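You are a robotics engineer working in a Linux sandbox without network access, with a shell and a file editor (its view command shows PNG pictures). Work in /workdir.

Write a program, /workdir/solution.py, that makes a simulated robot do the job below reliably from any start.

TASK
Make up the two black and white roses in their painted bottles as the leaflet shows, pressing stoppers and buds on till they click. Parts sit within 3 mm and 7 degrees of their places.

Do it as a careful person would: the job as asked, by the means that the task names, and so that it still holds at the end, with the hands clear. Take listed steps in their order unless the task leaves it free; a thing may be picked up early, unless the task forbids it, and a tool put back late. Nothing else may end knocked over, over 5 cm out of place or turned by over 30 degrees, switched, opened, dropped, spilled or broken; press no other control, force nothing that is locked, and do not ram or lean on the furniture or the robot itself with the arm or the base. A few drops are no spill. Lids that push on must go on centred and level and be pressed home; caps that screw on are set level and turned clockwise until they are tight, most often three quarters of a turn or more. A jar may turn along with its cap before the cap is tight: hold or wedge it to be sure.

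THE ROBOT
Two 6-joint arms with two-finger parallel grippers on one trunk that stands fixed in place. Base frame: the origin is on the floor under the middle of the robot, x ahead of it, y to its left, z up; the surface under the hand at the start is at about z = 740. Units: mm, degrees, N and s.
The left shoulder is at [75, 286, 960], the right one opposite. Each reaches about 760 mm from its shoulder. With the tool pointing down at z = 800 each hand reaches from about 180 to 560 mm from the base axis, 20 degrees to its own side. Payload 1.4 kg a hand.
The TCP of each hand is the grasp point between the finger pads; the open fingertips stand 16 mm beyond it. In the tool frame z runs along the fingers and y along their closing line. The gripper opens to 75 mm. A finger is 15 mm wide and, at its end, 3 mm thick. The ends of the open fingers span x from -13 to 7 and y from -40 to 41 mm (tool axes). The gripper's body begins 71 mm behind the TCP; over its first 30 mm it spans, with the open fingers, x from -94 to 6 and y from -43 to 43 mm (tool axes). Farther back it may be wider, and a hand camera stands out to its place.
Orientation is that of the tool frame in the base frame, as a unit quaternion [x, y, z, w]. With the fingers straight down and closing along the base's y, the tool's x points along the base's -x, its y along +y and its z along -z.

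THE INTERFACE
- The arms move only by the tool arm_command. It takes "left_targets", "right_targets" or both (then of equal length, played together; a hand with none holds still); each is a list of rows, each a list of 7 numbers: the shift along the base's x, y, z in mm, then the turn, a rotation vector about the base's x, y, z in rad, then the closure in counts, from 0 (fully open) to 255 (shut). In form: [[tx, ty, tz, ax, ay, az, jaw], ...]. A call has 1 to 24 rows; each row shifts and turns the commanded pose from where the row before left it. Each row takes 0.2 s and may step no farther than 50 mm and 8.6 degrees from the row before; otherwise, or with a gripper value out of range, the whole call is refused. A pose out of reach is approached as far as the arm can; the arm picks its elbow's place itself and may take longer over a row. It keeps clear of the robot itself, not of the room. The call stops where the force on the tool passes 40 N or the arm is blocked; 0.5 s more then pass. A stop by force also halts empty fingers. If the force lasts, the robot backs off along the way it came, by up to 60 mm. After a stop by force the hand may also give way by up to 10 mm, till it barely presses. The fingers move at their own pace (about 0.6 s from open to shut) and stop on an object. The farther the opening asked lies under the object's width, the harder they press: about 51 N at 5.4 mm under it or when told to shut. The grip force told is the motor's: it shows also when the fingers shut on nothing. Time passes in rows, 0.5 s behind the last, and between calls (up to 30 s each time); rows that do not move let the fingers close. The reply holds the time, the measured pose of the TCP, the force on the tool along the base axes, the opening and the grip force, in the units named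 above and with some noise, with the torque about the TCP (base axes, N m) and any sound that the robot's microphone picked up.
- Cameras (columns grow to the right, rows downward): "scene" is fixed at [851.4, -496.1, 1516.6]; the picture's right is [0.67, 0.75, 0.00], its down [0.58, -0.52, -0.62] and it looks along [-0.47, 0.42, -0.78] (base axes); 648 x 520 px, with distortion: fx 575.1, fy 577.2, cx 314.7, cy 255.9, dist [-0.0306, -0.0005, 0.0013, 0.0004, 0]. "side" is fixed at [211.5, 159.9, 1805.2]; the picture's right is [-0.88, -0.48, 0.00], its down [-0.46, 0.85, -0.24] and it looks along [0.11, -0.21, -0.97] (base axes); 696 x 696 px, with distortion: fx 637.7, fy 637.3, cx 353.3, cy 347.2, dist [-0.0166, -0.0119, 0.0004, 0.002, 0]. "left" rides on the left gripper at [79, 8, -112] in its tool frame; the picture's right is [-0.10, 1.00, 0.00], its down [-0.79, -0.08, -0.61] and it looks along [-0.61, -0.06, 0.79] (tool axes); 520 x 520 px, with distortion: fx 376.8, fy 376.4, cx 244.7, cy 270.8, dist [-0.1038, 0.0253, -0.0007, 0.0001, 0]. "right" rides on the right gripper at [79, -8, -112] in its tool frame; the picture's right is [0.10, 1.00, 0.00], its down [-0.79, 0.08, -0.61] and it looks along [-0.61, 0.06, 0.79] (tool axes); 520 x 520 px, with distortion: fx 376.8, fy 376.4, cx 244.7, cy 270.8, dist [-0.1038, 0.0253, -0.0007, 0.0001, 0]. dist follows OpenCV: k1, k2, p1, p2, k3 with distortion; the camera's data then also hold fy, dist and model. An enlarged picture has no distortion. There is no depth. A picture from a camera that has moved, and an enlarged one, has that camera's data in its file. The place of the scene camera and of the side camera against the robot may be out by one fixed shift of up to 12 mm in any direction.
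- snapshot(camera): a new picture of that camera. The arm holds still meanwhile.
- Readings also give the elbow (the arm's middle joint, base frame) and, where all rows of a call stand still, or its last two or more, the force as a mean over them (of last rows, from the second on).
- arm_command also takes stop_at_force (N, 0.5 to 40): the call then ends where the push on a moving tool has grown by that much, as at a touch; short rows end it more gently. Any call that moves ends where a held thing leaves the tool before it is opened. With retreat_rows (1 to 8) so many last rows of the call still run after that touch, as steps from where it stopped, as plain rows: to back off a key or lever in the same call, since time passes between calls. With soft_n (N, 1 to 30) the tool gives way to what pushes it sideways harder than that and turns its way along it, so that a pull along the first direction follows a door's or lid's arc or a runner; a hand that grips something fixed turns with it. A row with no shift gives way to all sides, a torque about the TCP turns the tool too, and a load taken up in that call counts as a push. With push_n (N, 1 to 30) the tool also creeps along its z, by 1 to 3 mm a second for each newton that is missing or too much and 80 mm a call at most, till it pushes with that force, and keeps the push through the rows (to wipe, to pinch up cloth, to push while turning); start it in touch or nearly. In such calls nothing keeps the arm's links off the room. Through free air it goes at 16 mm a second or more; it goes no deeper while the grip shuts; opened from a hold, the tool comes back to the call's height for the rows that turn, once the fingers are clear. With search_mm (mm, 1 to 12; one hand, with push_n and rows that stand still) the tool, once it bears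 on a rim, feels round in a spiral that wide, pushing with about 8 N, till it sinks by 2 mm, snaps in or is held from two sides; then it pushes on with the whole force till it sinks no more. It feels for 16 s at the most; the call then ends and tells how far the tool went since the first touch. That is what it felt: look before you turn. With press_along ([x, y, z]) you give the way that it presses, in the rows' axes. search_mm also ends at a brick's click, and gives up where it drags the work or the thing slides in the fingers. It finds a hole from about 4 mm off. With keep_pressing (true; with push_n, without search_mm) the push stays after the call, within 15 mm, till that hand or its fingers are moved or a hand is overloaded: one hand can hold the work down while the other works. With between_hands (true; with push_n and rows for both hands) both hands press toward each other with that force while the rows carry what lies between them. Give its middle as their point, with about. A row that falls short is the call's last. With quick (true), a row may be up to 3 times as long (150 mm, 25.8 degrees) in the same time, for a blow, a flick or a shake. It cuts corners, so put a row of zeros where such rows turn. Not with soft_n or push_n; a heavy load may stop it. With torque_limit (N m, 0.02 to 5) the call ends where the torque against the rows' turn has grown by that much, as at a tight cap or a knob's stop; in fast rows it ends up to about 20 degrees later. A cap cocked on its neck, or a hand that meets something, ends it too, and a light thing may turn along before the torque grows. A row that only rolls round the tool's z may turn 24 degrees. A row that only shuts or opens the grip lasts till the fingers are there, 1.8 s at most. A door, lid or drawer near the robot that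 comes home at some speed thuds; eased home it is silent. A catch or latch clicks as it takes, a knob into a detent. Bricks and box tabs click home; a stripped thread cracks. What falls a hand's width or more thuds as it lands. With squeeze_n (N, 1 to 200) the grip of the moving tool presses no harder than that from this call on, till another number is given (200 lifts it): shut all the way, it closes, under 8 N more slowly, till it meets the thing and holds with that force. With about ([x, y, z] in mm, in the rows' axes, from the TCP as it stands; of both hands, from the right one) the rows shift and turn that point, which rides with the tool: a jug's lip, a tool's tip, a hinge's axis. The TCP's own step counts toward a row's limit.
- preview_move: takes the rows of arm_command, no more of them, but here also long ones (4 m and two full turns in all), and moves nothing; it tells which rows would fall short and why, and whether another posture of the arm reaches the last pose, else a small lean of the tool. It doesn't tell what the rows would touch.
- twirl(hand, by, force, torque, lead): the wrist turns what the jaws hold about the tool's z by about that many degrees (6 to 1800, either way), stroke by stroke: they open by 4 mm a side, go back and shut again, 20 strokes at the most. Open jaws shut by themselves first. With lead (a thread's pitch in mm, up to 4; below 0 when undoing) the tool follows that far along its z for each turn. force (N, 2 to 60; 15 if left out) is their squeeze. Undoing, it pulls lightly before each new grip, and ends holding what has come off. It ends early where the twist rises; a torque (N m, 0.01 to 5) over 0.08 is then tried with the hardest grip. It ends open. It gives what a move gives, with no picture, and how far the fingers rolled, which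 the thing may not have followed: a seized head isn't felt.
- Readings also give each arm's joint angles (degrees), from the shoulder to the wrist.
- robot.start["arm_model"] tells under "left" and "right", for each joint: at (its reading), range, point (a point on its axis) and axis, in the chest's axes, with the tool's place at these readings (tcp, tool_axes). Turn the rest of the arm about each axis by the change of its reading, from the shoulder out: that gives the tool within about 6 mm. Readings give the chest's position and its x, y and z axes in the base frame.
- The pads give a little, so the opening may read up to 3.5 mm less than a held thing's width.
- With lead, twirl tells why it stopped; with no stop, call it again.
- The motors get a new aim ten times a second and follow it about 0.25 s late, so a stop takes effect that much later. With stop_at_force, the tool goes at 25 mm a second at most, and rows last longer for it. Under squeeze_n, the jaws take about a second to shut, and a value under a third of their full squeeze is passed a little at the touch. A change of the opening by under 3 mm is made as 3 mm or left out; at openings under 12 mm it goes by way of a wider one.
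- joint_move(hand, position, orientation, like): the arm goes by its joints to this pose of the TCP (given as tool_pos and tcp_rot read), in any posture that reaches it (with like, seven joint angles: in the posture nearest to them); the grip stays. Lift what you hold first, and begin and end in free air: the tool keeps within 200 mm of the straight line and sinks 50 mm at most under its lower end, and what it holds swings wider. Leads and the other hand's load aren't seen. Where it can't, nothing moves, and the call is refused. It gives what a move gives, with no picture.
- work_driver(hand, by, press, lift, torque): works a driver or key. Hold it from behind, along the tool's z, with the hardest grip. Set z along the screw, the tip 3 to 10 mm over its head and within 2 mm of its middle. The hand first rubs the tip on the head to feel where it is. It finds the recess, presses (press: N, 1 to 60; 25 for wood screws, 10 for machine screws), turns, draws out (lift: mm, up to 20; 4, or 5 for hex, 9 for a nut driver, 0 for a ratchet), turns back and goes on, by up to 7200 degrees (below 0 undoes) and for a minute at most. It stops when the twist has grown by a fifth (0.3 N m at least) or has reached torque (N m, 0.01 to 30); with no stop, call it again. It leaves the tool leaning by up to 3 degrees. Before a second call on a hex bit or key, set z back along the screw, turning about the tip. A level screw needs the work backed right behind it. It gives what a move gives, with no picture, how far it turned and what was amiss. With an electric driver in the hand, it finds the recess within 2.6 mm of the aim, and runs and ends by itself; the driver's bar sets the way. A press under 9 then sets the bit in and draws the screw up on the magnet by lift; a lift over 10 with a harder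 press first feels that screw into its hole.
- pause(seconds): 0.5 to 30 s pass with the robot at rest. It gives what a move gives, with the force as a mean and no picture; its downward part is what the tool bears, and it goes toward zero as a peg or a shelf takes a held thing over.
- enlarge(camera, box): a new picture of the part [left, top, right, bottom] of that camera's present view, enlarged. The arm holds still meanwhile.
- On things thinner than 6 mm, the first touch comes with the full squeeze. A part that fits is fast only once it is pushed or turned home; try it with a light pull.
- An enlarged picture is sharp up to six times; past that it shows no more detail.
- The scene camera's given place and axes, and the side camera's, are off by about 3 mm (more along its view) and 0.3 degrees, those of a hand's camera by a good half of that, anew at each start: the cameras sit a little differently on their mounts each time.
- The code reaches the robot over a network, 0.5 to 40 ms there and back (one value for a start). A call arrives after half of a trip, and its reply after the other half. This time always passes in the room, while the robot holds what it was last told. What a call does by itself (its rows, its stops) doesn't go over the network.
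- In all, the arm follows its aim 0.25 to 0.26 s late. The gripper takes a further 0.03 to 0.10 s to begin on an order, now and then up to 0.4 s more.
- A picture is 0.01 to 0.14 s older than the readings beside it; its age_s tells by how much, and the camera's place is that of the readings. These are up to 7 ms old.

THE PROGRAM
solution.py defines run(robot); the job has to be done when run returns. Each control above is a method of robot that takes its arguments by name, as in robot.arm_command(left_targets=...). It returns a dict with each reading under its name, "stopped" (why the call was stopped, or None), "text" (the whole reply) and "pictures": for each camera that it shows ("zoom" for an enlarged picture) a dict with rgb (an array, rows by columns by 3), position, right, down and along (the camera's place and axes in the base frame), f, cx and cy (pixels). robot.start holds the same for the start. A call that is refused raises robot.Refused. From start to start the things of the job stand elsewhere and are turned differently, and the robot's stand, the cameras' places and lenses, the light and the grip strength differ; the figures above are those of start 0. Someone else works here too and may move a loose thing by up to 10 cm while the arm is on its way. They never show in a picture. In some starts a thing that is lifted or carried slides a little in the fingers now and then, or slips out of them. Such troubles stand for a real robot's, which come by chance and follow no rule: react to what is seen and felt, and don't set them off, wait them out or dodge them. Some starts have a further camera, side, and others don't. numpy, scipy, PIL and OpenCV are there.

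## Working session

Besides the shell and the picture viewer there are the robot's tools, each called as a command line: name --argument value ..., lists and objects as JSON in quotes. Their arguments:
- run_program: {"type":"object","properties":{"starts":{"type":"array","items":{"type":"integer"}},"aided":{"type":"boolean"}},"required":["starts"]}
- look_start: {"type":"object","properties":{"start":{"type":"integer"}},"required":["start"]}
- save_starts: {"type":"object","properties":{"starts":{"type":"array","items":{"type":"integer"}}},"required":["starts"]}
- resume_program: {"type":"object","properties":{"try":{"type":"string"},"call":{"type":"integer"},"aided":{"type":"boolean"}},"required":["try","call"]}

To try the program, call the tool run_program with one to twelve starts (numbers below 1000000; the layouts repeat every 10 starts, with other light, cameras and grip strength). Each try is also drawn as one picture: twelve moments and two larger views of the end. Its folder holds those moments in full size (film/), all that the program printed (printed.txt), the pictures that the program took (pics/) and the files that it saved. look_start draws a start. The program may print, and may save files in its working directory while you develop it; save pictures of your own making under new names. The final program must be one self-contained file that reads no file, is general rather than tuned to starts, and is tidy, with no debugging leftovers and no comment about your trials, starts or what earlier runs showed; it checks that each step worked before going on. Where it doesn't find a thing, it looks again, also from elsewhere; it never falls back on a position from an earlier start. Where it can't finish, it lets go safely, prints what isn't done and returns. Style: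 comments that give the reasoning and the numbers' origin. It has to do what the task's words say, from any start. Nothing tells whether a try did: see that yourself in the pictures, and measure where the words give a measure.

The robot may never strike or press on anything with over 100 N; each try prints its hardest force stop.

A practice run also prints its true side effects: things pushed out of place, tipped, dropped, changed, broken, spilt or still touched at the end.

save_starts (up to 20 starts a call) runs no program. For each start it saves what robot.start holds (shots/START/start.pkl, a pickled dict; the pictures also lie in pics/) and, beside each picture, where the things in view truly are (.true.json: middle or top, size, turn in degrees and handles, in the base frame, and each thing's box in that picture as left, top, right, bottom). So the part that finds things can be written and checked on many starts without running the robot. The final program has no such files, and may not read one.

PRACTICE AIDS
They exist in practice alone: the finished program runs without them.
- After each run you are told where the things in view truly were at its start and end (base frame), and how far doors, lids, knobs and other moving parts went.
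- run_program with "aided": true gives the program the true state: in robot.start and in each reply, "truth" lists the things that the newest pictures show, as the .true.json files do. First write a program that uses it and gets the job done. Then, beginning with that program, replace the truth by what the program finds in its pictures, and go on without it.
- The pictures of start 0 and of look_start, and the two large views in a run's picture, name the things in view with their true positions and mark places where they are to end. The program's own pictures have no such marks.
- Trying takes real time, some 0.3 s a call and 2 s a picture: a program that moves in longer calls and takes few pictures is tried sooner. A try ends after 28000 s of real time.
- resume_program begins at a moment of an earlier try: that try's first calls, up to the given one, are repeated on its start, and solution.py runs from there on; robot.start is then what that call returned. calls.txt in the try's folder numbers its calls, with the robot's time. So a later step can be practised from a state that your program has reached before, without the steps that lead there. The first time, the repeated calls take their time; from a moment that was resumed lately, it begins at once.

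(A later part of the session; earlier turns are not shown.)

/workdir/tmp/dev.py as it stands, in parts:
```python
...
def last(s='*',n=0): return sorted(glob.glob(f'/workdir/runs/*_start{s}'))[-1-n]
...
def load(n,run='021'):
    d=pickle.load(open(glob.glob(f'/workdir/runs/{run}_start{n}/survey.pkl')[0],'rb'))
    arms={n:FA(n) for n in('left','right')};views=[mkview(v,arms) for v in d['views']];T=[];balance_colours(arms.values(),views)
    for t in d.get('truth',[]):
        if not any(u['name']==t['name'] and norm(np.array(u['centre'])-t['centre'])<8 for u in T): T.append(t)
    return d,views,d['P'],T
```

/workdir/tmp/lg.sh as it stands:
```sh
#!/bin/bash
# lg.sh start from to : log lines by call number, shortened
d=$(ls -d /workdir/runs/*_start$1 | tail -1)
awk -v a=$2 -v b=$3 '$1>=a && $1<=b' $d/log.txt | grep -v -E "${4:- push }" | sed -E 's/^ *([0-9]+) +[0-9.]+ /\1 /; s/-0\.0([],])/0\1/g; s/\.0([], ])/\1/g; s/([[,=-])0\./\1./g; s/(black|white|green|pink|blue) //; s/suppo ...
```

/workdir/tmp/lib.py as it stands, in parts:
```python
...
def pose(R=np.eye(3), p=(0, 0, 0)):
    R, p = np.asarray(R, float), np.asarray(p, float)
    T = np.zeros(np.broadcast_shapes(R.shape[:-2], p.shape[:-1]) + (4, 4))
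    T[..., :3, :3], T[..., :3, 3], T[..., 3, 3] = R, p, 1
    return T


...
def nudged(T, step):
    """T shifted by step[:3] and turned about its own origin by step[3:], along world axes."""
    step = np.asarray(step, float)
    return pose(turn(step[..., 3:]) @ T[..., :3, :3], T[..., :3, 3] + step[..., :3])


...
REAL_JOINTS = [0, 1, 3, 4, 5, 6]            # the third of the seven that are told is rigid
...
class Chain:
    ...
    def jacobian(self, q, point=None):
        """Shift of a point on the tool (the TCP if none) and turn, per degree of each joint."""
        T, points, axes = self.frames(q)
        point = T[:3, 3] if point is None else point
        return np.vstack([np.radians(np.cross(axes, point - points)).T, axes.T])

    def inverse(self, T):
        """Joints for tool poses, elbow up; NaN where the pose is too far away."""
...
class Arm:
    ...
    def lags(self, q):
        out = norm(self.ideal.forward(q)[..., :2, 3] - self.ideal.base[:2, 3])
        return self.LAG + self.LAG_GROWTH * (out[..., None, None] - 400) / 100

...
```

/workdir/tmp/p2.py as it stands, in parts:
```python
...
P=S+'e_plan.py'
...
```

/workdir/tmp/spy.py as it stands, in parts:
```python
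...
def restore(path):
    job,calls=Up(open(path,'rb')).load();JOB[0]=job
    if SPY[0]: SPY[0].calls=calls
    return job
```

```bash
cd /workdir && grep -h TROUBLE runs/026_*/log.txt | sed -E 's/^ *([0-9]+) +[0-9.]+ TROUBLE +what=/\1 /' | cut -c1-200; tmp/lg.sh 62 150 560 | cut -c1-170 | head -120
```

```text
236 Trouble('the pink bottle does not sit right') where=['<lambda>2353', 'advance2320', 'check2287'] 
246 Trouble('the pink bottle is not where it should be') where=['<lambda>2353', 'advance2304', 'inspect1989'] 
615 Trouble('the fingers did not close on the green leaf sprig') where=['<lambda>2353', 'advance2308', 'take2018'] 
1050 Trouble('the black medium cup is not where it should be') where=['<lambda>2353', 'advance2304', 'inspect1989'] 
1100 Trouble('the white bud is not where it should be') where=['<lambda>2353', 'advance2304', 'inspect1989'] 
554 Trouble('the pink bottle would not go in') where=['<lambda>2353', 'advance2317', 'put_in2265'] 
446 Trouble('the pink bottle would not go in') where=['<lambda>2353', 'advance2317', 'put_in2265'] 
795 Trouble('the fingers did not close on the green leaf sprig') where=['<lambda>2353', 'advance2308', 'take2018'] 
438 Trouble('the green leaf sprig is not where it should be') where=['<lambda>2353', 'advance2308', 'take2013', 'approach2006'] 
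1012 Trouble('the black bud slipped out of the fingers') where=['<lambda>2353', 'advance2308', 'take2025', 'glide464', 'go450', 'play396', 'mind_load405'] 
1012 Trouble('the white medium cup is not where it should be') where=['<lambda>2353', 'advance2304', 'inspect1989'] 
1239 Trouble('the white medium cup is not where it should be') where=['<lambda>2353', 'advance2304', 'inspect1989'] 
243 Trouble('the blue bottle slipped out of the fingers') where=['<lambda>2353', 'advance2317', 'put_in2256', 'move1873', 'go450', 'play396', 'mind_load405'] 
558 Trouble('the green leaf sprig is not where it should be') where=['<lambda>2353', 'advance2304', 'inspect1989'] 
153 inspect bottle S[.65] moved=[2.6,-.6,2.1] tilt=89.8 #8
153 plan bottle arm=left pitch=-126.7 width=45.4 opening=61.4 drop=None cost=41.9 goal=[439.7,234.8,772.5] tilt=90 
156 approach bottle S.57 V[.51] moved=[-.7,.2,-.1,.3,-.1,0] #9
164 at grasp miss=[-.4,.7,-.9,0,.4,.1] 
165 shut gap=44.1 grip=37.2 
167 grip bottle S[.54,.54] V[.47] moved=[0,.2,1,.5,.2,0] gap=44.1 #10
175 attempt bottle 
180 inspect bottle S[.74] moved=[-2,.4,-1.5] tilt=90.2 #11
180 plan bottle arm=left pitch=-62.4 width=45.4 opening=61.4 drop=.5 cost=30.7 goal=[412.9,48,761] tilt=.1 
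183 approach bottle S.82 V[.53] moved=[-.5,-.3,-1.2,1.2,-.2,.4] #12
187 at grasp miss=[0,-.7,.2,.1,-.3,-.4] 
188 shut gap=44.5 grip=34.8 
190 grip bottle S[.73,.73] V[.45] moved=[0,.1,-.2,-.1,.2,0] gap=44.5 #13
196 compare bottle S[[.69,.73],[.63,.83]] V[[.41,.46],[.21,.29]] fits=1 moved=[-.5,.8,.1,.8,.9,-.4] host=[.7,.2,-.9,0,-.1,0] slip=[.7,-1.2,-.3] #14
212 settled ok=False miss=[-2.8,1.9,-3.3,.4,1,.4] 
214 compare bottle S[[.64,.68],[.55,.76]] V[[.41,.41],[.23,.26]] fits=1 moved=[0,.1,.4,.1,.1,0] host=[-.2,-.2,-.1,0,0,0] slip=[.1,.1,.3] #15
214 lined miss=[-1.7,1.5,-.3,.5,1.1,0] aim=[-1.6,1.4,0] 
229 settled ok=False miss=[-2.2,2.8,-3.2,.6,1,0] 
231 compare bottle S[[.65,.7],[.61,.75]] V[[.29,.31],[.16,.26]] fits=1 moved=[-.1,0,-.2,0,0,0] host=[0,.1,0,0,0,0] slip=[-.1,0,-.1] #16
231 lined miss=[-1.4,2,-.8,.5,1,0] aim=[-1.1,1.7,0] 
246 settled ok=False miss=[-2,3.1,-3.4,.7,.9,0] 
248 compare bottle S[[.65,.71],[.57,.77]] V[[.29,.31],[.17,.26]] fits=1 moved=[0,0,-.2,0,0,0] host=[0,.1,.1,0,0,0] slip=[0,0,.1] #17
248 lined miss=[-1.1,2.3,-1.1,.6,.8,0] aim=[-.7,2,0] 
263 settled ok=False miss=[-2.9,.8,-3.4,.3,.8,-.4] 
265 compare bottle S[[.65,.69],[.58,.75]] V[[.35,.39],[.22,.23]] fits=1 moved=[.2,-.1,.1,0,0,0] host=[-.1,.1,-.3,0,0,0] slip=[.3,-.2,.1] #18
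265 lined miss=[-1.8,-.1,-.5,.2,.8,0] aim=[-1.7,-.2,0] 
281 settled ok=False miss=[-2.8,1.5,-3.5,.7,.6,-.1] 
283 compare bottle S[[.62,.7],[.53,.77]] V[[.29,.31],[.17,.24]] fits=1 moved=[0,0,.2,.1,0,0] host=[0,-.2,.1,0,0,0] slip=[.2,0,.3] #19
283 lined miss=[-1.9,1,-.9,.8,.6,0] aim=[-1.6,.8,0] 
288 compare bottle S[[.76,.75],[.71,.8]] V[[.41,.4],[.41,.26]] fits=1 moved=[.1,1,-.4,0,-.1,.3] host=[.1,-.1,.5,.1,0,.1] slip=[.1,-.4,-1.4] #20
304 settled ok=False miss=[-3,2.3,-3.7,1.1,.5,-.2] 
306 compare bottle S[[.67,.71],[.51,.75]] V[[.3,.28],[.19,.21]] fits=1 moved=[.2,-.1,.1,0,0,0] host=[-.1,0,-.3,0,0,0] slip=[.2,-.2,.3] #21
306 lined miss=[-1.9,1.5,-.7,1.1,.5,0] aim=[-1.6,1.3,0] 
321 settled ok=False miss=[-2.4,2.1,-3.3,.5,.8,.8] 
323 compare bottle S[[.67,.71],[.58,.75]] V[[.3,.27],[.2,.21]] fits=1 moved=[-.1,.1,0,.1,.1,0] host=[-.1,-.1,-.1,0,0,0] slip=[0,0,0] #22
323 lined miss=[-1.6,1.6,-.7,.6,.9,0] aim=[-1.3,1.4,0] 
338 settled ok=False miss=[-2.5,1.8,-2.8,.6,.7,0] 
340 compare bottle S[[.65,.69],[.52,.75]] V[[.41,.27],[.23,.21]] fits=1 moved=[.1,-.1,0,0,0,0] host=[-.1,-.1,-.1,0,0,0] slip=[.2,-.2,0] #23
340 lined miss=[-1.4,1.1,-.3,.6,.7,0] aim=[-1.3,1,0] 
355 settled ok=False miss=[-2.7,1.8,-3.6,1,.5,-.3] 
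357 compare bottle S[[.63,.66],[.5,.75]] V[[.29,.27],[.22,.21]] fits=1 moved=[.1,-.1,.1,0,0,0] host=[-.1,-.1,-.2,0,0,0] slip=[.1,-.1,0] #24
357 lined miss=[-1.7,1.1,-.8,.9,.5,0] aim=[-1.4,.9,0] 
373 settled ok=False miss=[-2.6,1.4,-3,.6,.7,-.2] 
375 compare bottle S[[.68,.69],[.58,.73]] V[[.4,.27],[.23,.21]] fits=1 moved=[-.2,0,.4,0,.2,0] host=[0,.1,.3,0,0,0] slip=[-.3,.3,-.2] #25
375 lined miss=[-2,.6,-.4,.6,.9,0] aim=[-1.9,.5,0] 
380 compare bottle S[[.71,.71],[.7,.79]] V[[.41,.39],[.27,.25]] fits=1 moved=[-.5,.3,-.7,0,.1,-.7] host=[-.1,.1,.5,0,0,0] slip=[-.4,.1,-1] #26
395 settled ok=False miss=[-3.2,1.9,-3.4,.9,.6,-.1] 
397 compare bottle S[[.68,.71],[.58,.73]] V[[.4,.24],[.2,.24]] fits=1 moved=[0,-.1,.1,.1,.2,0] host=[-.1,.1,-.4,0,0,0] slip=[.5,-.3,.5] #27
397 lined miss=[-2.3,1.1,-.4,.9,.8,0] aim=[-2.1,1,0] 
412 settled ok=False miss=[-2.9,1.9,-2.8,.9,.9,.3] 
414 compare bottle S[[.67,.71],[.58,.72]] V[[.41,.25],[.23,.24]] fits=1 moved=[0,0,-.1,.1,.1,0] host=[-.2,-.1,-.1,0,0,0] slip=[.1,-.1,.1] #28
414 lined miss=[-1.8,1.4,-.3,1,.9,0] aim=[-1.7,1.3,0] 
429 settled ok=False miss=[-2.2,1.7,-3,.6,1.1,.4] 
431 compare bottle S[[.63,.73],[.58,.74]] V[[.39,.24],[.23,.23]] fits=1 moved=[-.3,.1,-.1,0,.2,0] host=[.1,.1,0,0,0,0] slip=[-.1,.1,0] #29
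431 lined miss=[-1.8,1,-.6,.7,1.3,0] aim=[-1.6,.9,0] 
446 settled ok=False miss=[-1.5,2.5,-3.1,.9,1.1,-.2] 
448 compare bottle S[[.66,.73],[.51,.72]] V[[.39,.24],[.36,.23]] fits=1 moved=[-.1,0,-.1,0,0,0] host=[.2,.1,.1,0,0,0] slip=[-.1,.1,-.1] #30
448 lined miss=[-.9,1.7,-.8,.9,1,0] aim=[-.6,1.5,0] 
463 settled ok=False miss=[-.8,1.9,-2.2,.9,.8,0] 
465 compare bottle S[[.62,.69],[.57,.71]] V[[.41,.31],[.23,.22]] fits=1 moved=[0,0,.1,0,0,0] host=[0,0,0,0,0,0] slip=[.1,-.1,-.2] #31
465 lined miss=[0,1.3,.3,1,.9,0] aim=[-.1,1.3,0] 
466 dipped force=[-1.3,1,3.4] off=[0,1.3,.3,1,.9,0] passed=True 
483 settled ok=False miss=[-1.2,1.6,-1.9,.9,1.2,-.2] 
485 compare bottle S[[.67,.71],[.6,.73]] V[[.26,.2],[.31,.22]] fits=1 moved=[.2,-.1,0,0,-.1,0] host=[.2,.2,.2,0,0,0] slip=[.1,-.1,0] #32
485 lined miss=[-.6,.8,-.5,.9,1.1,0] aim=[-.5,.7,0] 
500 settled ok=False miss=[-1.6,1.1,-1.8,1,1.1,.3] 
502 compare bottle S[[.63,.73],[.61,.71]] V[[.26,.2],[.34,.21]] fits=1 moved=[.2,-.1,0,-.1,-.1,0] host=[0,0,.1,0,0,0] slip=[.1,-.1,-.1] #33
502 lined miss=[-.8,.5,-.3,1,1,0] aim=[-.7,.4,0] 
517 settled ok=False miss=[-2.2,-.5,-1.8,.8,1.1,.2] 
519 compare bottle S[[.67,.73],[.52,.72]] V[[.26,.2],[.18,.2]] fits=1 moved=[-.1,.1,0,.1,.1,0] host=[-.2,-.2,0,0,0,0] slip=[-.2,.1,0] #34
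519 lined miss=[-1.4,-.6,-.2,.8,1.1,0] aim=[-1.4,-.6,0] 
534 settled ok=False miss=[-1.8,.2,-1.7,1,1,.2] 
536 compare bottle S[[.65,.73],[.6,.73]] V[[.26,.2],[.29,.21]] fits=1 moved=[0,0,0,0,0,0] host=[-.1,-.1,.1,0,0,0] slip=[0,0,0] #35
536 lined miss=[-1.1,-.1,-.2,1,1.1,0] aim=[-1,-.2,0] 
551 settled ok=False miss=[-1.7,.6,-2,1,1.1,.4] 
553 compare bottle S[[.65,.73],[.61,.71]] V[[.26,.2],[.3,.21]] fits=1 moved=[.1,-.1,0,0,0,0] host=[-.2,-.1,-.2,0,0,0] slip=[0,0,.1] #36
553 lined miss=[-.9,.2,-.2,1,1.1,0] aim=[-.9,.1,0] 
554 TROUBLE what=Trouble('the bottle would not go in') where=['<lambda>2353', 'advance2317', 'put_in2265'] 
554 attempt bottle 
556 grip bottle S[.67,.67] V[.43] moved=[-.2,-.1,-.2,-.3,-.2,-.3] gap=44.5 #37
556 replan drop=None cost=15.2 goal=[366.7,-193.3,749.6] slid=[1.1,-.2,-1,.7,1.9,.1] 
```

```bash
cd /workdir/tmp && cat cl.py; cat > t1.py <<'E'
from dev import *
s,a,b,h=sys.argv[1],int(sys.argv[2]),int(sys.argv[3]),sys.argv[4]
L=pickle.load(open(last(s)+'/calls.pkl','rb'))
for i in range(a,b):
    n,k,rp=L[i-1]
    if h+'_joint angles' not in rp: print(i,n);continue
    rows=np.array(k.get(h+'_targets',[[0]*7]))
    print(i,n[:3],len(rows),'sum',rows[:,:3].sum(0).round(1),'q',np.array(rp[h+'_joint angles'])[REAL_JOINTS],'p',rp[h+'_tool_pos'],'F',rp[h+'_contact_force'],rp['stopped'] or '')
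E
python3 t1.py 62 190 232 left
```

```text
import pickle,sys,glob,numpy as np
# cl.py start from to [name] : calls with truth of a thing
d=sys.argv[1] if '/' in sys.argv[1] else sorted(glob.glob(f'/workdir/runs/*_start{sys.argv[1]}'))[-1]
L=pickle.load(open(d+'/calls.pkl','rb'));a,b=int(sys.argv[2]),int(sys.argv[3]);name=sys.argv[4] if len(sys.argv)>4 else None
first=int(open(d+'/first.txt').read()) if glob.glob(d+'/first.txt') else 0
for i in range(a-1-first,min(b-first,len(L))):
    n,k,r=L[i];h='left' if 'left_targets' in k or k.get('camera')=='left' or k.get('hand')=='left' else 'right'
    rows=k.get(h+'_targets');s='%d %s %s '%(i+1+first,n[:3],h[0])
    if rows: s+='n=%d d=%s pos=%s F=%s gap=%.1f '%(len(rows),np.round(np.sum(rows,0)[:3],1).tolist(),r[h+'_tool_pos'],r[h+'_contact_force'],r[h+'_finger_gap'])
    if 'heard' in r['text']: s+=[l for l in r['text'].split('\n') if 'heard' in l][0]
    if r.get('stopped'): s+=str(r['stopped'])
    if name: s+=str([(t.get('centre'),t.get('size')) for t in r.get('truth') or [] if name in t['name']])
    print(s.replace(', ',','))
190 enlarge
191 arm 24 sum [ -43.9 -188.2  210.2] q [ 26.3 -13.  131.2  -8.1  84.5 -10.5] p [429.0, 108.9, 1031.0] F [4.1, -1.0, 0.2] 
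192 arm 9 sum [ -19.7  -67.3 -177.3] q [ 37.2  15.9 144.  -46.4  92.9   0.5] p [411.5, 43.0, 868.3] F [1.0, -0.1, 2.2] 
193 joi 1 sum [0 0 0] q [ 37.   15.8 144.  -46.3  92.7   0.4] p [412.0, 44.1, 868.3] F [0.0, 0.7, 0.9] 
194 arm 1 sum [0 0 0] q [ 37.   15.8 144.1 -46.3  92.7   0.4] p [412.0, 44.3, 868.1] F [-0.4, 0.0, -0.6] 
195 enlarge
196 enlarge
197 arm 4 sum [ -0.1  -2.6 -11.4] q [ 37.2  18.7 144.9 -52.1  93.    0.6] p [414.1, 41.3, 862.9] F [-0.8, 0.7, 3.9] 
198 arm 5 sum [ 5.6 -1.7  8.4] q [ 37.   19.5 144.9 -53.6  92.9   0.9] p [416.2, 40.8, 862.3] F [0.1, -0.9, -1.1] 
199 arm 5 sum [ 0.  -0.3  0.1] q [ 37.1  19.5 145.  -53.6  92.9   1.2] p [415.9, 40.5, 862.2] F [-0.3, 0.0, -0.6] 
200 arm 5 sum [0.3 0.1 0.3] q [ 37.1  19.5 144.9 -53.6  92.9   0.9] p [416.1, 40.7, 862.4] F [-0.3, -0.7, -0.3] 
201 arm 5 sum [-0.2  0.  -0.3] q [ 37.1  19.5 144.9 -53.6  92.9   0.9] p [415.8, 40.3, 862.3] F [0.4, -0.3, -0.5] 
202 arm 5 sum [0.3 0.3 0.1] q [ 37.   19.5 145.  -53.6  92.8   0.6] p [416.2, 40.9, 862.2] F [0.1, 0.2, -0.1] 
203 arm 5 sum [-0.2 -0.5  0.2] q [ 37.1  19.5 144.9 -53.6  92.8   0.9] p [415.9, 40.4, 862.4] F [-0.2, -0.2, -1.3] 
204 arm 5 sum [ 0.1  0.4 -0.3] q [ 37.1  19.5 145.  -53.6  92.8   0.3] p [416.3, 40.9, 862.3] F [-0.8, 0.3, 0.0] 
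205 arm 5 sum [ 0.  -0.2  0.2] q [ 37.1  19.5 144.9 -53.6  92.8   0.6] p [416.0, 40.4, 862.4] F [0.6, 0.4, -1.4] 
206 arm 5 sum [ 0.   0.3 -0.2] q [ 37.1  19.5 145.  -53.6  92.8   0.4] p [416.2, 40.8, 862.3] F [-0.2, 0.5, -1.0] 
207 arm 5 sum [ 0.  -0.2  0.3] q [ 37.1  19.5 144.9 -53.6  92.8   0.5] p [416.0, 40.4, 862.4] F [-0.6, 0.8, -1.9] 
208 arm 5 sum [-0.   0.3 -0.3] q [ 37.1  19.5 145.  -53.6  92.8   0.2] p [416.3, 40.9, 862.3] F [-0.8, -0.6, -0.8] 
209 arm 5 sum [-0.  -0.3  0.2] q [ 37.1  19.5 144.9 -53.6  92.9   0.6] p [416.0, 40.3, 862.4] F [0.1, 0.8, -1.3] 
210 arm 5 sum [ 0.   0.3 -0.3] q [ 37.1  19.5 144.9 -53.6  93.1   0.6] p [416.4, 40.9, 862.3] F [0.0, 0.5, 0.3] 
211 arm 5 sum [-0. -0.  0.] q [ 37.1  19.5 144.9 -53.6  93.1   1. ] p [416.3, 40.8, 862.3] F [0.6, -0.1, -0.8] 
212 arm 2 sum [0. 0. 0.] q [ 37.1  19.5 144.9 -53.6  93.1   1. ] p [416.3, 40.8, 862.3] F [-1.0, 0.4, -0.6] 
213 enlarge
214 enlarge
215 arm 5 sum [-0.3 -0.2 -0.2] q [ 37.1  19.5 145.  -53.6  93.1   1. ] p [416.2, 40.8, 862.2] F [-0.6, -0.3, -0.7] 
216 arm 5 sum [ 0.1 -0.2  0.3] q [ 37.1  19.5 145.  -53.6  93.1   1.2] p [416.1, 40.7, 862.2] F [0.9, 0.3, -0.6] 
217 arm 5 sum [-0.  -0.1  0. ] q [ 37.2  19.5 144.9 -53.6  93.1   1.2] p [415.9, 40.4, 862.2] F [1.0, 1.1, -0.1] 
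218 arm 5 sum [ 0.2  0.4 -0.2] q [ 37.1  19.5 145.  -53.6  93.1   0.9] p [416.2, 40.8, 862.2] F [-0.5, 0.6, 0.5] 
219 arm 5 sum [-0.1 -0.3  0.2] q [ 37.1  19.5 145.  -53.6  93.1   1.1] p [416.2, 40.8, 862.1] F [-0.6, 0.3, 0.1] 
220 arm 5 sum [-0.  -0.1  0. ] q [ 37.1  19.5 145.  -53.6  93.1   1.3] p [416.0, 40.6, 862.1] F [0.0, 1.2, -0.8] 
221 arm 5 sum [0.1 0.1 0. ] q [ 37.1  19.5 145.  -53.6  93.1   0.9] p [416.0, 40.6, 862.1] F [-0.4, 0.8, -1.1] 
222 arm 5 sum [0.1 0.1 0. ] q [ 37.1  19.5 145.  -53.7  93.1   0.9] p [416.1, 40.6, 862.1] F [-0.8, 0.0, 0.2] 
223 arm 5 sum [ 0.1 -0.1  0.2] q [ 37.1  19.6 145.  -53.7  93.1   0.9] p [416.1, 40.7, 862.1] F [0.2, 1.0, 0.0] 
224 arm 5 sum [ 0.  -0.   0.1] q [ 37.2  19.6 145.  -53.7  93.1   0.9] p [416.0, 40.6, 862.0] F [0.6, -0.3, 0.3] 
225 arm 5 sum [0.1 0.1 0.1] q [ 37.1  19.6 145.  -53.7  93.1   0.6] p [416.3, 40.9, 862.2] F [0.4, 0.3, -1.0] 
226 arm 5 sum [-0.2 -0.2 -0.1] q [ 37.2  19.6 145.  -53.7  93.1   0.9] p [416.0, 40.4, 862.1] F [-0.6, 1.1, -0.6] 
227 arm 5 sum [0.2 0.3 0. ] q [ 37.1  19.6 145.  -53.7  93.1   0.6] p [416.3, 40.9, 862.1] F [0.2, -0.5, -0.4] 
228 arm 5 sum [-0.2 -0.3 -0. ] q [ 37.1  19.6 145.  -53.8  93.    0.9] p [416.3, 41.0, 862.0] F [0.1, 0.1, 0.8] 
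229 arm 2 sum [0. 0. 0.] q [ 37.1  19.6 145.  -53.8  93.    0.9] p [416.3, 41.0, 862.0] F [-0.3, 0.0, -0.7] 
230 enlarge
231 enlarge
```

```bash
cd /workdir/tmp && cat > t1.py <<'E'
from dev import *
job=restore(sorted(glob.glob('../runs/026_start62/ck/*.pkl'))[0]);print(job.arms[0].limits.T)
L=pickle.load(open(last(62)+'/calls.pkl','rb'))
print(L[198][2]['text'][:1500]);print(L[198][1])
Q=[]
for dd in sorted(glob.glob('../runs/026_*')):
    L=pickle.load(open(dd+'/calls.pkl','rb'))
    Q+=[np.array(rp[h+'_joint angles'])[REAL_JOINTS] for n,k,rp in L for h in('left','right') if h+'_joint angles' in rp and h+'_targets' in k]
Q=np.array(Q);print(np.percentile(Q,[0,.1,1,50,99,99.9,100],axis=0))
print(np.histogram(Q[:,2],np.arange(135,160,1)))
E
python3 t1.py; cd ..; tmp/lg.sh 63 100 450 'push|compare' | grep -E 'plan|settled|lined|dipped' | head -40
```

```text
[[-148.  -88.    2.  -88.    2. -118.]
 [ 173.  118.  175.   88.  178.  118.]]
clock: 374.9
left_tool_pos: [415.9, 40.5, 862.2]
left_tcp_rot: [0.24, 0.788, -0.166, 0.543]
left_contact_force: [-0.3, 0.0, -0.6]
left_torque: [-0.04, 0.05, 0.0]
left_finger_gap: 44.5
left_finger_force: 34.8
left_joint angles: [37.1, 19.5, 0.0, 145.0, -53.6, 92.9, 1.2]
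left_elbow: [146.2, 235.1, 1208.9]
right_tool_pos: [397.6, -60.5, 879.1]
right_tcp_rot: [0.07, 0.922, 0.38, 0.023]
right_contact_force: [0.0, 1.0, 2.4]
right_torque: [-0.13, 0.01, -0.02]
right_finger_gap: 75.0
right_finger_force: 0.1
right_joint angles: [17.8, 26.8, 0.0, 108.3, 21.8, 50.5, 34.8]
right_elbow: [192.1, -258.1, 1196.1]
left joints allow a turn about the tool's z of: [120.0, -110.0]
chest position: [-0.0, 0.1, 959.9]
chest axes: [[1.0, 0.0, 0.0], [0.0, 1.0, 0.0], [0.0, 0.0, 1.0]]
{'left_targets': [[0.5305773951919264, -0.5542406009360406, 1.0827790375981294, -0.005761876906551329, -0.0032889379329728518, 0.0009291387501819425, 255], [1.3125946939860569, -0.9929098718389042, 2.920072972292928, -0.008284088782390812, -0.010951297080103974, -2.806138933038668e-17, 255], [-0.5262748639752317, -0.7869185498163063, 0.00834638913102026, -0.01691722823841244, 0.011386699859320726, 0.006864447557045494, 255], [-1.2867428618515078, 2.0370315536103476, -3.9004739360099165, 0.02619541709378721, 0.004428285038548669, -0.006329028218555759, 255], [0.0, 0.0, 0.0, 0.0, 0.0, 0.0, 255]]}
[[-103.8   -47.5    36.    -80.2    10.8  -115.3 ]
 [ -71.74  -35.27   40.58  -55.5    17.1  -114.87]
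 [ -25.82  -14.12   45.98  -54.5    33.7  -110.  ]
 [  31.3    28.8    85.4    39.9    91.1     1.  ]
 [  66.4    66.92  145.2    81.1   150.1   109.8 ]
 [  85.74   71.8   152.97   84.37  153.9   114.37]
 [  89.1    72.6   155.1    85.6   171.2   115.4 ]]
(array([ 24,  36,  39,  27,  29,  26,  24,  31, 112, 138, 307,   9,  11,   6,   4,  15,   7,  16,   7,   4,   2,   0,   0,   0]), array([135, 136, 137, 138, 139, 140, 141, 142, 143, 144, 145, 146, 147, 148, 149, 150, 151, 152, 153, 154, 155, 156, 157, 158, 159]))
117 settled ok=True miss=[.1,-.2,.2,.2,.1,0] 
119 lined miss=[1.2,-.7,2.6,.2,.1,.1] aim=[.4,0,0] 
134 settled ok=False miss=[-.1,-.8,.8,.4,-.1,.1] 
136 lined miss=[.8,-1.2,3.2,.4,0,.1] aim=[-.2,-.3,0] 
138 dipped force=[-1.8,1.6,.5] off=[.8,-1.2,3.2,.4,0,.1] passed=True 
154 plan bottle arm=left pitch=-54 width=45.4 opening=61.4 drop=.5 cost=52.7 goal=[482,89.7,760.8] tilt=.2 
189 settled ok=False miss=[.6,7.2,-1.1,.3,.5,.1] 
191 lined miss=[1.5,6.3,1.2,.2,.3,0] aim=[1.1,6.5,0] 
206 settled ok=False miss=[.4,7.6,-1.3,.4,.2,.6] 
208 lined miss=[1.5,7.1,1.2,.4,0,0] aim=[1.1,7.3,0] 
223 settled ok=False miss=[.5,8.3,-1.1,.4,0,.3] 
225 lined miss=[1.3,7.7,1.2,.4,0,0] aim=[.9,8,0] 
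240 settled ok=False miss=[.4,8.6,-1.5,.4,0,.3] 
242 lined miss=[1.2,8.1,1.2,.4,-.1,0] aim=[.9,8.3,0] 
259 settled ok=False miss=[-.3,9.3,-1.7,.6,.4,.5] 
261 lined miss=[.8,8.8,1.2,.7,.3,0] aim=[.4,9.1,0] 
282 settled ok=False miss=[-1.9,4.2,-2,.9,.5,.4] 
284 lined miss=[-1.2,3.3,.5,.9,.7,0] aim=[-1.4,3.4,0] 
299 settled ok=False miss=[-3.3,.4,-2.3,.5,.7,-.2] 
301 lined miss=[-1.2,-.4,-.1,.4,.2,0] aim=[-1.2,-.4,0] 
316 settled ok=False miss=[-1.9,.7,-1.5,.3,0,.6] 
318 lined miss=[-1.4,1.2,1.8,.4,.4,0] aim=[-2,1.6,0] 
333 settled ok=False miss=[-1.3,1,-.6,.2,.1,.2] 
335 lined miss=[-.5,.8,1.6,.2,.2,0] aim=[-1.1,1.1,0] 
351 settled ok=False miss=[-2.8,.1,-2.2,-.1,.6,-.6] 
353 lined miss=[-2.2,-.8,.3,-.1,.5,0] aim=[-2.3,-.8,0] 
374 settled ok=False miss=[-2.1,1.2,-1.7,.5,.6,-.1] 
376 lined miss=[-2.1,.3,.9,.6,1.3,0] aim=[-2.4,.5,0] 
391 settled ok=False miss=[-2.8,2.1,-1.9,.4,1.4,.3] 
393 lined miss=[-2.4,1.6,.3,.4,1.5,0] aim=[-2.4,1.7,0] 
408 settled ok=False miss=[-1.5,1.4,-1.8,.7,.8,-.1] 
410 lined miss=[-.3,.7,1,.7,.7,0] aim=[-.7,.9,0] 
425 settled ok=False miss=[-2.6,-.9,-2.4,0,1.1,0] 
427 lined miss=[-2.1,-1.5,0,0,1.1,0] aim=[-2.1,-1.5,0] 
443 settled ok=False miss=[-1.6,2.8,-2.1,.5,.9,.6] 
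445 lined miss=[-.9,1.8,.5,.5,.9,0] aim=[-1.1,1.9,0] 
448 replan drop=None cost=11.6 goal=[441.8,234.9,749.4] slid=[-.7,.1,-.6,5.4,1.1,3.8] 
```

```bash
cd /workdir/tmp && cat > t1.py <<'E'
from dev import *
s,a,b,h=sys.argv[1],int(sys.argv[2]),int(sys.argv[3]),sys.argv[4]
L=pickle.load(open(last(s)+'/calls.pkl','rb'))
job=restore(sorted(glob.glob(last(s)+'/ck/*.pkl'))[0]);arm=job.arms[h=='right']
T=None
for i in range(1,b):
    n,k,rp=L[i-1]
    if n=='joint_move' and k['hand']==h: T=pose(Rotation.from_quat(k['orientation']).as_matrix(),k['position'])
    rows=np.array(k.get(h+'_targets',[[0]*7]));P=[]
    for r in rows:
        if T is not None: T=nudged(T,np.r_[r[:3],np.degrees(r[3:6])]);P.append(T)
    if i<a or h+'_joint angles' not in rp: continue
    q=np.array(rp[h+'_joint angles'])[REAL_JOINTS];C=arm.ideal.inverse(np.array(P))-q
    print(i,n[:3],len(rows),'q',q,'cmd',C[-1].round(1),'peak',C[np.abs(C).argmax(0),range(6)].round(1),'F',rp[h+'_contact_force'],rp['stopped'] or '')
E
python3 t1.py 63 166 190 left; python3 t1.py 63 270 284 left;python3 t1.py 62 196 204 left
```

```text
167 joi 1 q [ -4.4  66.3  49.1  16.3  67.2 -17.4] cmd [ 0.1 -0.3 -0.2 -0.   0.   0. ] peak [ 0.1 -0.3 -0.2 -0.   0.   0. ] F [-0.3, 0.8, -1.0] 
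168 arm 24 q [ 29.3  23.5 127.1 -20.2 102.6  10.2] cmd [-0.4  0.5  0.1 -1.5  0.8  0.5] peak [-36.9  40.8 -77.3  38.  -38.1 -30.2] F [1.3, -1.4, 1.5] 
169 joi 1 q [ 29.4  23.4 127.1 -20.2 102.5  10.2] cmd [ 0.1 -0.1 -0.1  0.1  0.  -0.1] peak [ 0.1 -0.1 -0.1  0.1  0.  -0.1] F [0.2, 0.3, -0.1] 
170 arm 1 q [ 29.   23.5 127.1 -19.5 103.6  10. ] cmd [ 0.5 -0.2 -0.1 -0.6 -1.1  0.1] peak [ 0.5 -0.2 -0.1 -0.6 -1.1  0.1] F [0.6, 1.0, -0.4] 
171 arm 1 q [ 29.   23.5 127.1 -19.5 103.6  10. ] cmd [ 0.5 -0.2 -0.1 -0.6 -1.1  0.1] peak [ 0.5 -0.2 -0.1 -0.6 -1.1  0.1] F [1.0, 2.4, -1.0] 
174 arm 5 q [ 29.5  24.7 126.9 -21.9 105.   11.1] cmd [ 0.8  1.4 -1.2 -2.3 -0.4  0.9] peak [ 0.8  1.4 -1.2 -2.3 -0.8  0.9] F [-4.4, 6.1, 2.8] 
175 arm 5 q [ 29.3  24.9 126.9 -22.5 104.6  10.9] cmd [ 0.   0.2 -0.1 -1.7 -1.7  0.1] peak [ 0.   1.5 -0.1 -2.4 -2.5  0.1] F [-2.2, 2.2, 1.0] 
176 arm 5 q [ 29.3  25.2 126.9 -23.3 104.3  10.8] cmd [ 0.  -0.1 -0.1 -0.9 -1.5  0.2] peak [ 0.   1.5 -0.1 -2.  -2.5  1.5] F [-0.4, 1.3, 0.2] 
177 arm 5 q [ 29.2  25.2 126.9 -23.3 104.1  10.8] cmd [ 0.1 -0.2 -0.1 -0.9 -1.3  0.2] peak [ 0.1 -0.2 -0.1 -2.  -2.5  1.8] F [-0.7, 0.3, 1.2] 
178 arm 5 q [ 29.2  25.2 126.9 -23.3 103.8  10.8] cmd [ 0.1 -0.2 -0.1 -0.8 -1.5  0.1] peak [ 0.1 -0.2 -0.1 -2.  -2.7  1.9] F [-1.6, 2.2, -0.6] 
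179 arm 5 q [ 29.   25.2 126.9 -23.4 103.5  10.5] cmd [ 0.3 -0.2 -0.1 -0.7 -1.4  0.3] peak [ 0.3 -0.2 -0.1 -1.8 -2.6  0.3] F [0.2, 1.3, -0.8] 
180 arm 5 q [ 28.8  25.2 126.9 -23.5 102.8  10.4] cmd [ 0.1 -0.2 -0.1 -0.6 -1.1  0.3] peak [ 0.1 -0.2 -0.1 -1.8 -2.2  2.3] F [1.2, -0.2, 1.0] 
181 arm 5 q [ 29.1  25.3 126.9 -23.7 103.4  10.9] cmd [ 0.3 -0.1 -0.1 -0.6 -0.5  0. ] peak [ 0.8  3.1 -0.1 -1.8 -0.5  1.1] F [-0.6, 0.8, 0.7] 
182 arm 5 q [ 29.1  25.3 126.9 -23.8 103.4  10.8] cmd [ 0.4 -0.2 -0.1 -0.5 -0.2  0.1] peak [ 1.2 -0.2 -0.1 -1.6 -2.6  0.1] F [1.0, -0.1, 0.5] 
183 arm 5 q [ 29.2  25.3 126.9 -23.8 103.9  11. ] cmd [ 0.4 -0.2 -0.1 -0.5 -0.4  0.2] peak [ 1.2 -0.2 -0.1 -1.6 -0.4  1.3] F [0.3, 1.4, 0.0] 
184 arm 5 q [ 29.   25.3 126.9 -23.8 103.4  10.9] cmd [ 0.  -0.2 -0.1 -0.5 -1.2  0.1] peak [ 0.  -0.2 -0.1 -1.6 -2.4  0.1] F [0.5, 0.0, -1.0] 
185 arm 5 q [ 29.   25.3 126.9 -23.8 103.3  10.9] cmd [ 0.  -0.2 -0.1 -0.5 -1.3  0.1] peak [ 0.  -0.2 -0.1 -1.6 -2.4  0.1] F [0.6, 0.2, -1.2] 
186 arm 5 q [ 29.   25.3 126.9 -23.8 103.2  10.8] cmd [ 0.  -0.2 -0.1 -0.5 -1.1  0.2] peak [ 0.  -0.2 -0.1 -1.6 -2.2  0.2] F [-0.1, 0.5, -1.0] 
187 arm 5 q [ 29.   25.3 126.9 -23.8 103.2  10.8] cmd [ 0.  -0.2 -0.1 -0.5 -1.2  0.2] peak [ 0.  -0.2 -0.1 -1.6 -2.4  0.2] F [1.1, 0.5, 0.0] 
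188 arm 5 q [ 28.9  25.3 126.9 -23.8 103.1  10.8] cmd [ 0.1 -0.2 -0.1 -0.5 -1.1  0.2] peak [ 0.1 -0.2 -0.1 -1.6 -2.3  0.2] F [0.9, -0.4, -1.2] 
189 arm 2 q [ 28.9  25.3 126.9 -23.8 103.1  10.8] cmd [ 0.1 -0.2 -0.1 -0.5 -1.1  0.2] peak [ 0.1 -0.2 -0.1 -0.5 -1.1  0.2] F [0.7, -0.5, -0.6] 
270 arm 5 q [ 30.8  25.7 125.7 -21.5 107.5  14.3] cmd [-0.  -0.2  0.  -0.8  0.3  0. ] peak [-0.  -0.2  0.  -1.9  1.   0. ] F [0.3, 0.0, -0.7] 
271 arm 5 q [ 30.7  25.7 125.7 -21.5 107.6  14.3] cmd [ 0.1 -0.2  0.  -0.8  0.2  0. ] peak [ 0.1 -0.2  0.  -2.   2.2  0. ] F [0.2, 0.1, 0.3] 
272 arm 5 q [ 30.8  25.7 125.7 -21.6 107.5  14.5] cmd [-0.  -0.2  0.  -0.7  0.   0. ] peak [-0.  -0.2  0.  -1.8  0.   1.2] F [1.0, 0.2, -0.6] 
273 arm 5 q [ 30.8  25.7 125.7 -21.5 107.6  14.3] cmd [-0.  -0.2  0.  -0.9 -0.1 -0.2] peak [-0.  -0.2  0.  -2.  -0.1 -0.8] F [0.2, 0.4, -0.9] 
274 arm 5 q [ 30.8  25.7 125.7 -21.6 107.6  14. ] cmd [-0.  -0.2  0.  -0.7 -0.1  0.1] peak [-0.  -0.2  0.  -1.9 -0.1 -1.6] F [0.9, -0.5, -1.7] 
275 arm 5 q [ 30.7  25.7 125.7 -21.6 107.6  14. ] cmd [ 0.1 -0.2  0.  -0.8  0.2 -0. ] peak [ 0.1 -0.2  0.  -1.9  2.4 -0. ] F [0.9, 0.2, -2.1] 
276 arm 5 q [ 30.8  25.7 125.7 -21.6 107.6  14.5] cmd [-0.  -0.2  0.  -0.7 -0.1  0.2] peak [-0.  -0.2  0.  -1.8 -0.1  0.8] F [0.4, -0.5, -0.9] 
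277 arm 5 q [ 30.7  25.7 125.7 -21.6 107.5  14.1] cmd [ 0.1 -0.2  0.  -0.8  0.   0. ] peak [ 0.1 -0.2  0.  -1.9  0.  -1.6] F [1.6, -0.5, 0.2] 
278 arm 5 q [ 30.7  25.7 125.8 -21.7 107.1  14.1] cmd [ 0.1 -0.2 -0.1 -0.7  0.1 -0. ] peak [ 0.1 -0.2 -0.1 -1.8 -0.7 -0. ] F [2.3, -1.3, -0.5] 
279 arm 5 q [ 30.8  25.7 125.8 -21.7 107.1  14.1] cmd [-0.  -0.2 -0.1 -0.8  0.  -0. ] peak [-0.  -0.2 -0.1 -1.9  0.  -0. ] F [1.3, -0.5, -0.4] 
280 arm 5 q [ 30.8  25.7 125.7 -21.7 107.2  13.8] cmd [-0.  -0.2  0.  -0.8 -0.1 -0.3] peak [-0.  -0.2  0.  -1.9 -0.1 -1. ] F [-1.1, 1.4, -0.9] 
281 arm 5 q [ 30.7  25.7 125.8 -21.7 107.7  13.8] cmd [ 0.1 -0.2 -0.1 -0.8 -0.2  0. ] peak [ 0.1 -0.2 -0.1 -1.9  2.2  0. ] F [-0.7, -0.7, 0.3] 
282 arm 2 q [ 30.7  25.7 125.8 -21.7 107.7  13.8] cmd [ 0.1 -0.2 -0.1 -0.8 -0.2  0. ] peak [ 0.1 -0.2 -0.1 -0.8 -0.2  0. ] F [0.4, -0.8, 0.3] 
197 arm 4 q [ 37.2  18.7 144.9 -52.1  93.    0.6] cmd [ 0.1  1.2  0.7 -2.4  0.   0.6] peak [ 0.1 -1.8  0.7  5.1 -0.1  0.6] F [-0.8, 0.7, 3.9] 
198 arm 5 q [ 37.   19.5 144.9 -53.6  92.9   0.9] cmd [ 0.1 -0.2 -0.1 -0.7  0.1 -0.1] peak [ 0.1  1.1 -0.1 -1.4  0.1  1.2] F [0.1, -0.9, -1.1] 
199 arm 5 q [ 37.1  19.5 145.  -53.6  92.9   1.2] cmd [ 0.  -0.2 -0.2 -0.8  0.1 -0.1] peak [ 0.  -0.2 -0.2 -1.9  0.1  1. ] F [-0.3, 0.0, -0.6] 
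200 arm 5 q [ 37.1  19.5 144.9 -53.6  92.9   0.9] cmd [ 0.  -0.2 -0.1 -0.9  0.1 -0.1] peak [ 0.  -0.2 -0.1 -2.   0.1 -0.8] F [-0.3, -0.7, -0.3] 
201 arm 5 q [ 37.1  19.5 144.9 -53.6  92.9   0.9] cmd [ 0.  -0.2 -0.1 -0.8  0.1  0. ] peak [ 0.  -0.2 -0.1 -1.9  0.1  0. ] F [0.4, -0.3, -0.5] 
202 arm 5 q [ 37.   19.5 145.  -53.6  92.8   0.6] cmd [ 0.1 -0.2 -0.2 -0.8  0.2 -0.2] peak [ 0.1 -0.2 -0.2 -2.   0.2 -1. ] F [0.1, 0.2, -0.1] 
203 arm 5 q [ 37.1  19.5 144.9 -53.6  92.8   0.9] cmd [ 0.  -0.2 -0.1 -0.9  0.2  0.1] peak [ 0.  -0.2 -0.1 -2.   0.2  0.5] F [-0.2, -0.2, -1.3] 
```

```bash
cd /workdir/tmp && cat > t2.py <<'E'
from dev import *
R=[]
for dd in sorted(glob.glob('../runs/026_*')):
  job=restore(sorted(glob.glob(dd+'/ck/*.pkl'))[0]);L=pickle.load(open(dd+'/calls.pkl','rb'))
  for arm in job.arms:
    h=arm.name;T=None;qp=None
    for i,(n,k,rp) in enumerate(L):
        if n=='joint_move' and k['hand']==h: T=pose(Rotation.from_quat(k['orientation']).as_matrix(),k['position'])
        if h+'_joint angles' not in rp: continue
        q=np.array(rp[h+'_joint angles'])[REAL_JOINTS]
        if h+'_targets' in k and T is not None:
            rows=np.array(k[h+'_targets']);P=[T]
            for r in rows: T=nudged(T,np.r_[r[:3],np.degrees(r[3:6])]);P.append(T)
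            if len(rows)>5 and np.abs(rows[-2:,:6]).max()<1e-9 and not rp['stopped']:
                C=arm.ideal.inverse(np.array(P));d=np.diff(C,axis=0);mv=np.flatnonzero(np.abs(d).max(1)>1e-6)
                if len(mv)>3:
                    d=d[mv[-3:]];ok=(np.abs(np.sign(d).sum(0))==3)&(np.abs(q-qp)>1.5)&(np.abs(d.sum(0))>1);way=np.sign(d[-1])
                    lag=arm.lags(q);exp=np.where(way>0,lag[1],-lag[0]);lever=-np.degrees(-arm.ideal.jacobian(q)[2])/1000
                    held=40<rp[h+'_finger_gap']<46 and rp[h+'_finger_force']>25
                    for j in np.flatnonzero(ok): R.append((int(dd[-2:]),i,j,held,way[j],lever[j],C[-1,j]-q[j]-exp[j]))
        qp=q
R=np.array(R)
for j in range(6):
  for held in(0,1):
    r=R[(R[:,2]==j)&(R[:,3]==held)&(np.abs(R[:,6])<3)]
    A=np.c_[r[:,5],r[:,4],r[:,4]*np.abs(r[:,5])];x=np.linalg.lstsq(A,r[:,6],rcond=None)[0]
    print(j,held,len(r),'lever,way,way*|lever|',x,'rms',(r[:,6]-A@x).std().round(2),r[:,6].std().round(2))
r=R[(R[:,2]==3)&(R[:,3]==1)];print(r[:,[0,1,4,5,6]][:60])
E
python3 t2.py
```

```text
0 0 2007 lever,way,way*|lever| [ 0.   -0.28  0.  ] rms 0.23 0.36
0 1 20 lever,way,way*|lever| [ 0.  -0.3  0. ] rms 0.17 0.19
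1 0 2633 lever,way,way*|lever| [-0.09 -0.01 -0.11] rms 0.31 0.32
1 1 59 lever,way,way*|lever| [ 0.7   0.56 -1.21] rms 0.26 0.27
2 0 2717 lever,way,way*|lever| [ 0.22 -0.17  0.99] rms 0.43 0.45
2 1 56 lever,way,way*|lever| [ 1.   -0.24  1.04] rms 0.33 0.36
3 0 2888 lever,way,way*|lever| [ 0.27 -0.08  2.36] rms 0.38 0.41
3 1 63 lever,way,way*|lever| [ 4.81 -0.04  1.09] rms 0.34 0.44
4 0 1847 lever,way,way*|lever| [ 1.41 -0.09  2.04] rms 0.19 0.26
4 1 20 lever,way,way*|lever| [ 8.07 -0.1   0.13] rms 0.2 0.33
5 0 2081 lever,way,way*|lever| [ 0.42 -0.08  0.4 ] rms 0.24 0.25
5 1 25 lever,way,way*|lever| [ 80.5   -0.05 -44.63] rms 0.19 0.23
[[ 53.   157.     1.    -0.16   0.03]
 [ 53.   161.    -1.    -0.1   -0.97]
 [ 53.   186.     1.    -0.03  -0.3 ]
 [ 53.   188.     1.    -0.05  -0.51]
 [ 53.   328.     1.    -0.02  -0.01]
 [ 53.   330.     1.    -0.03  -0.21]
 [ 53.   390.     1.    -0.06  -0.49]
 [ 56.   138.     1.    -0.06  -0.28]
 [ 56.   140.     1.    -0.01   0.16]
 [ 56.   232.     1.    -0.06  -0.4 ]
 [ 56.   235.    -1.    -0.04   0.65]
 [ 60.   206.     1.    -0.1   -0.64]
 [ 60.   209.    -1.    -0.    -0.21]
 [ 60.   225.     1.     0.07  -0.09]
 [ 60.   227.    -1.    -0.1   -0.9 ]
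 [ 60.   390.     1.    -0.1    0.33]
 [ 60.   530.     1.    -0.08  -0.72]
 [ 61.   361.     1.    -0.05  -0.4 ]
 [ 61.   363.     1.    -0.02  -0.7 ]
 [ 61.   449.     1.    -0.03   0.57]
 [ 61.   501.     1.    -0.05  -0.1 ]
 [ 61.   503.    -1.    -0.02   0.06]
 [ 62.   165.     1.    -0.1   -0.27]
 [ 62.   168.    -1.    -0.07  -0.72]
 [ 62.   188.     1.     0.03   0.2 ]
 [ 62.   191.    -1.    -0.2   -1.89]
 [ 62.   553.     1.    -0.21  -1.3 ]
 [ 62.   559.    -1.    -0.21  -0.26]
 [ 62.   577.     1.    -0.    -0.12]
 [ 62.   580.     1.    -0.07  -0.57]
 [ 62.   634.     1.    -0.13  -0.7 ]
 [ 62.   637.    -1.    -0.04   0.12]
 [ 62.   655.     1.     0.05   0.15]
 [ 63.   164.     1.    -0.15  -0.49]
 [ 63.   167.    -1.    -0.15  -0.78]
 [ 63.   451.    -1.    -0.08  -1.01]
 [ 63.   469.     1.    -0.03  -0.27]
 [ 63.   573.     1.    -0.06  -0.1 ]
 [ 63.   576.     1.    -0.07  -0.63]
 [ 64.   144.     1.     0.    -0.22]
 [ 64.   146.    -1.    -0.03  -0.27]
 [ 64.   261.     1.    -0.02  -0.04]
 [ 64.   263.     1.    -0.01   0.09]
 [ 65.   184.     1.    -0.07  -0.02]
 [ 65.   186.     1.     0.01  -0.53]
 [ 65.   257.     1.    -0.01  -0.3 ]
 [ 65.   259.    -1.    -0.05  -0.19]
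 [ 66.   145.     1.    -0.04   0.35]
 [ 66.   147.    -1.    -0.04  -0.07]
 [ 66.   220.     1.    -0.07  -0.38]
 [ 66.   222.    -1.    -0.07  -0.44]
 [ 67.   154.     1.    -0.08  -0.3 ]
 [ 67.   251.     1.    -0.07  -0.26]
 [ 67.   253.     1.     0.01  -0.13]
 [ 68.   184.     1.    -0.1   -0.56]
 [ 68.   187.    -1.     0.    -0.22]
 [ 68.   204.     1.     0.14   0.79]
 [ 68.   467.     1.    -0.02   0.02]
 [ 68.   469.    -1.    -0.06  -0.38]
 [ 69.   160.     1.    -0.09  -0.36]]
```

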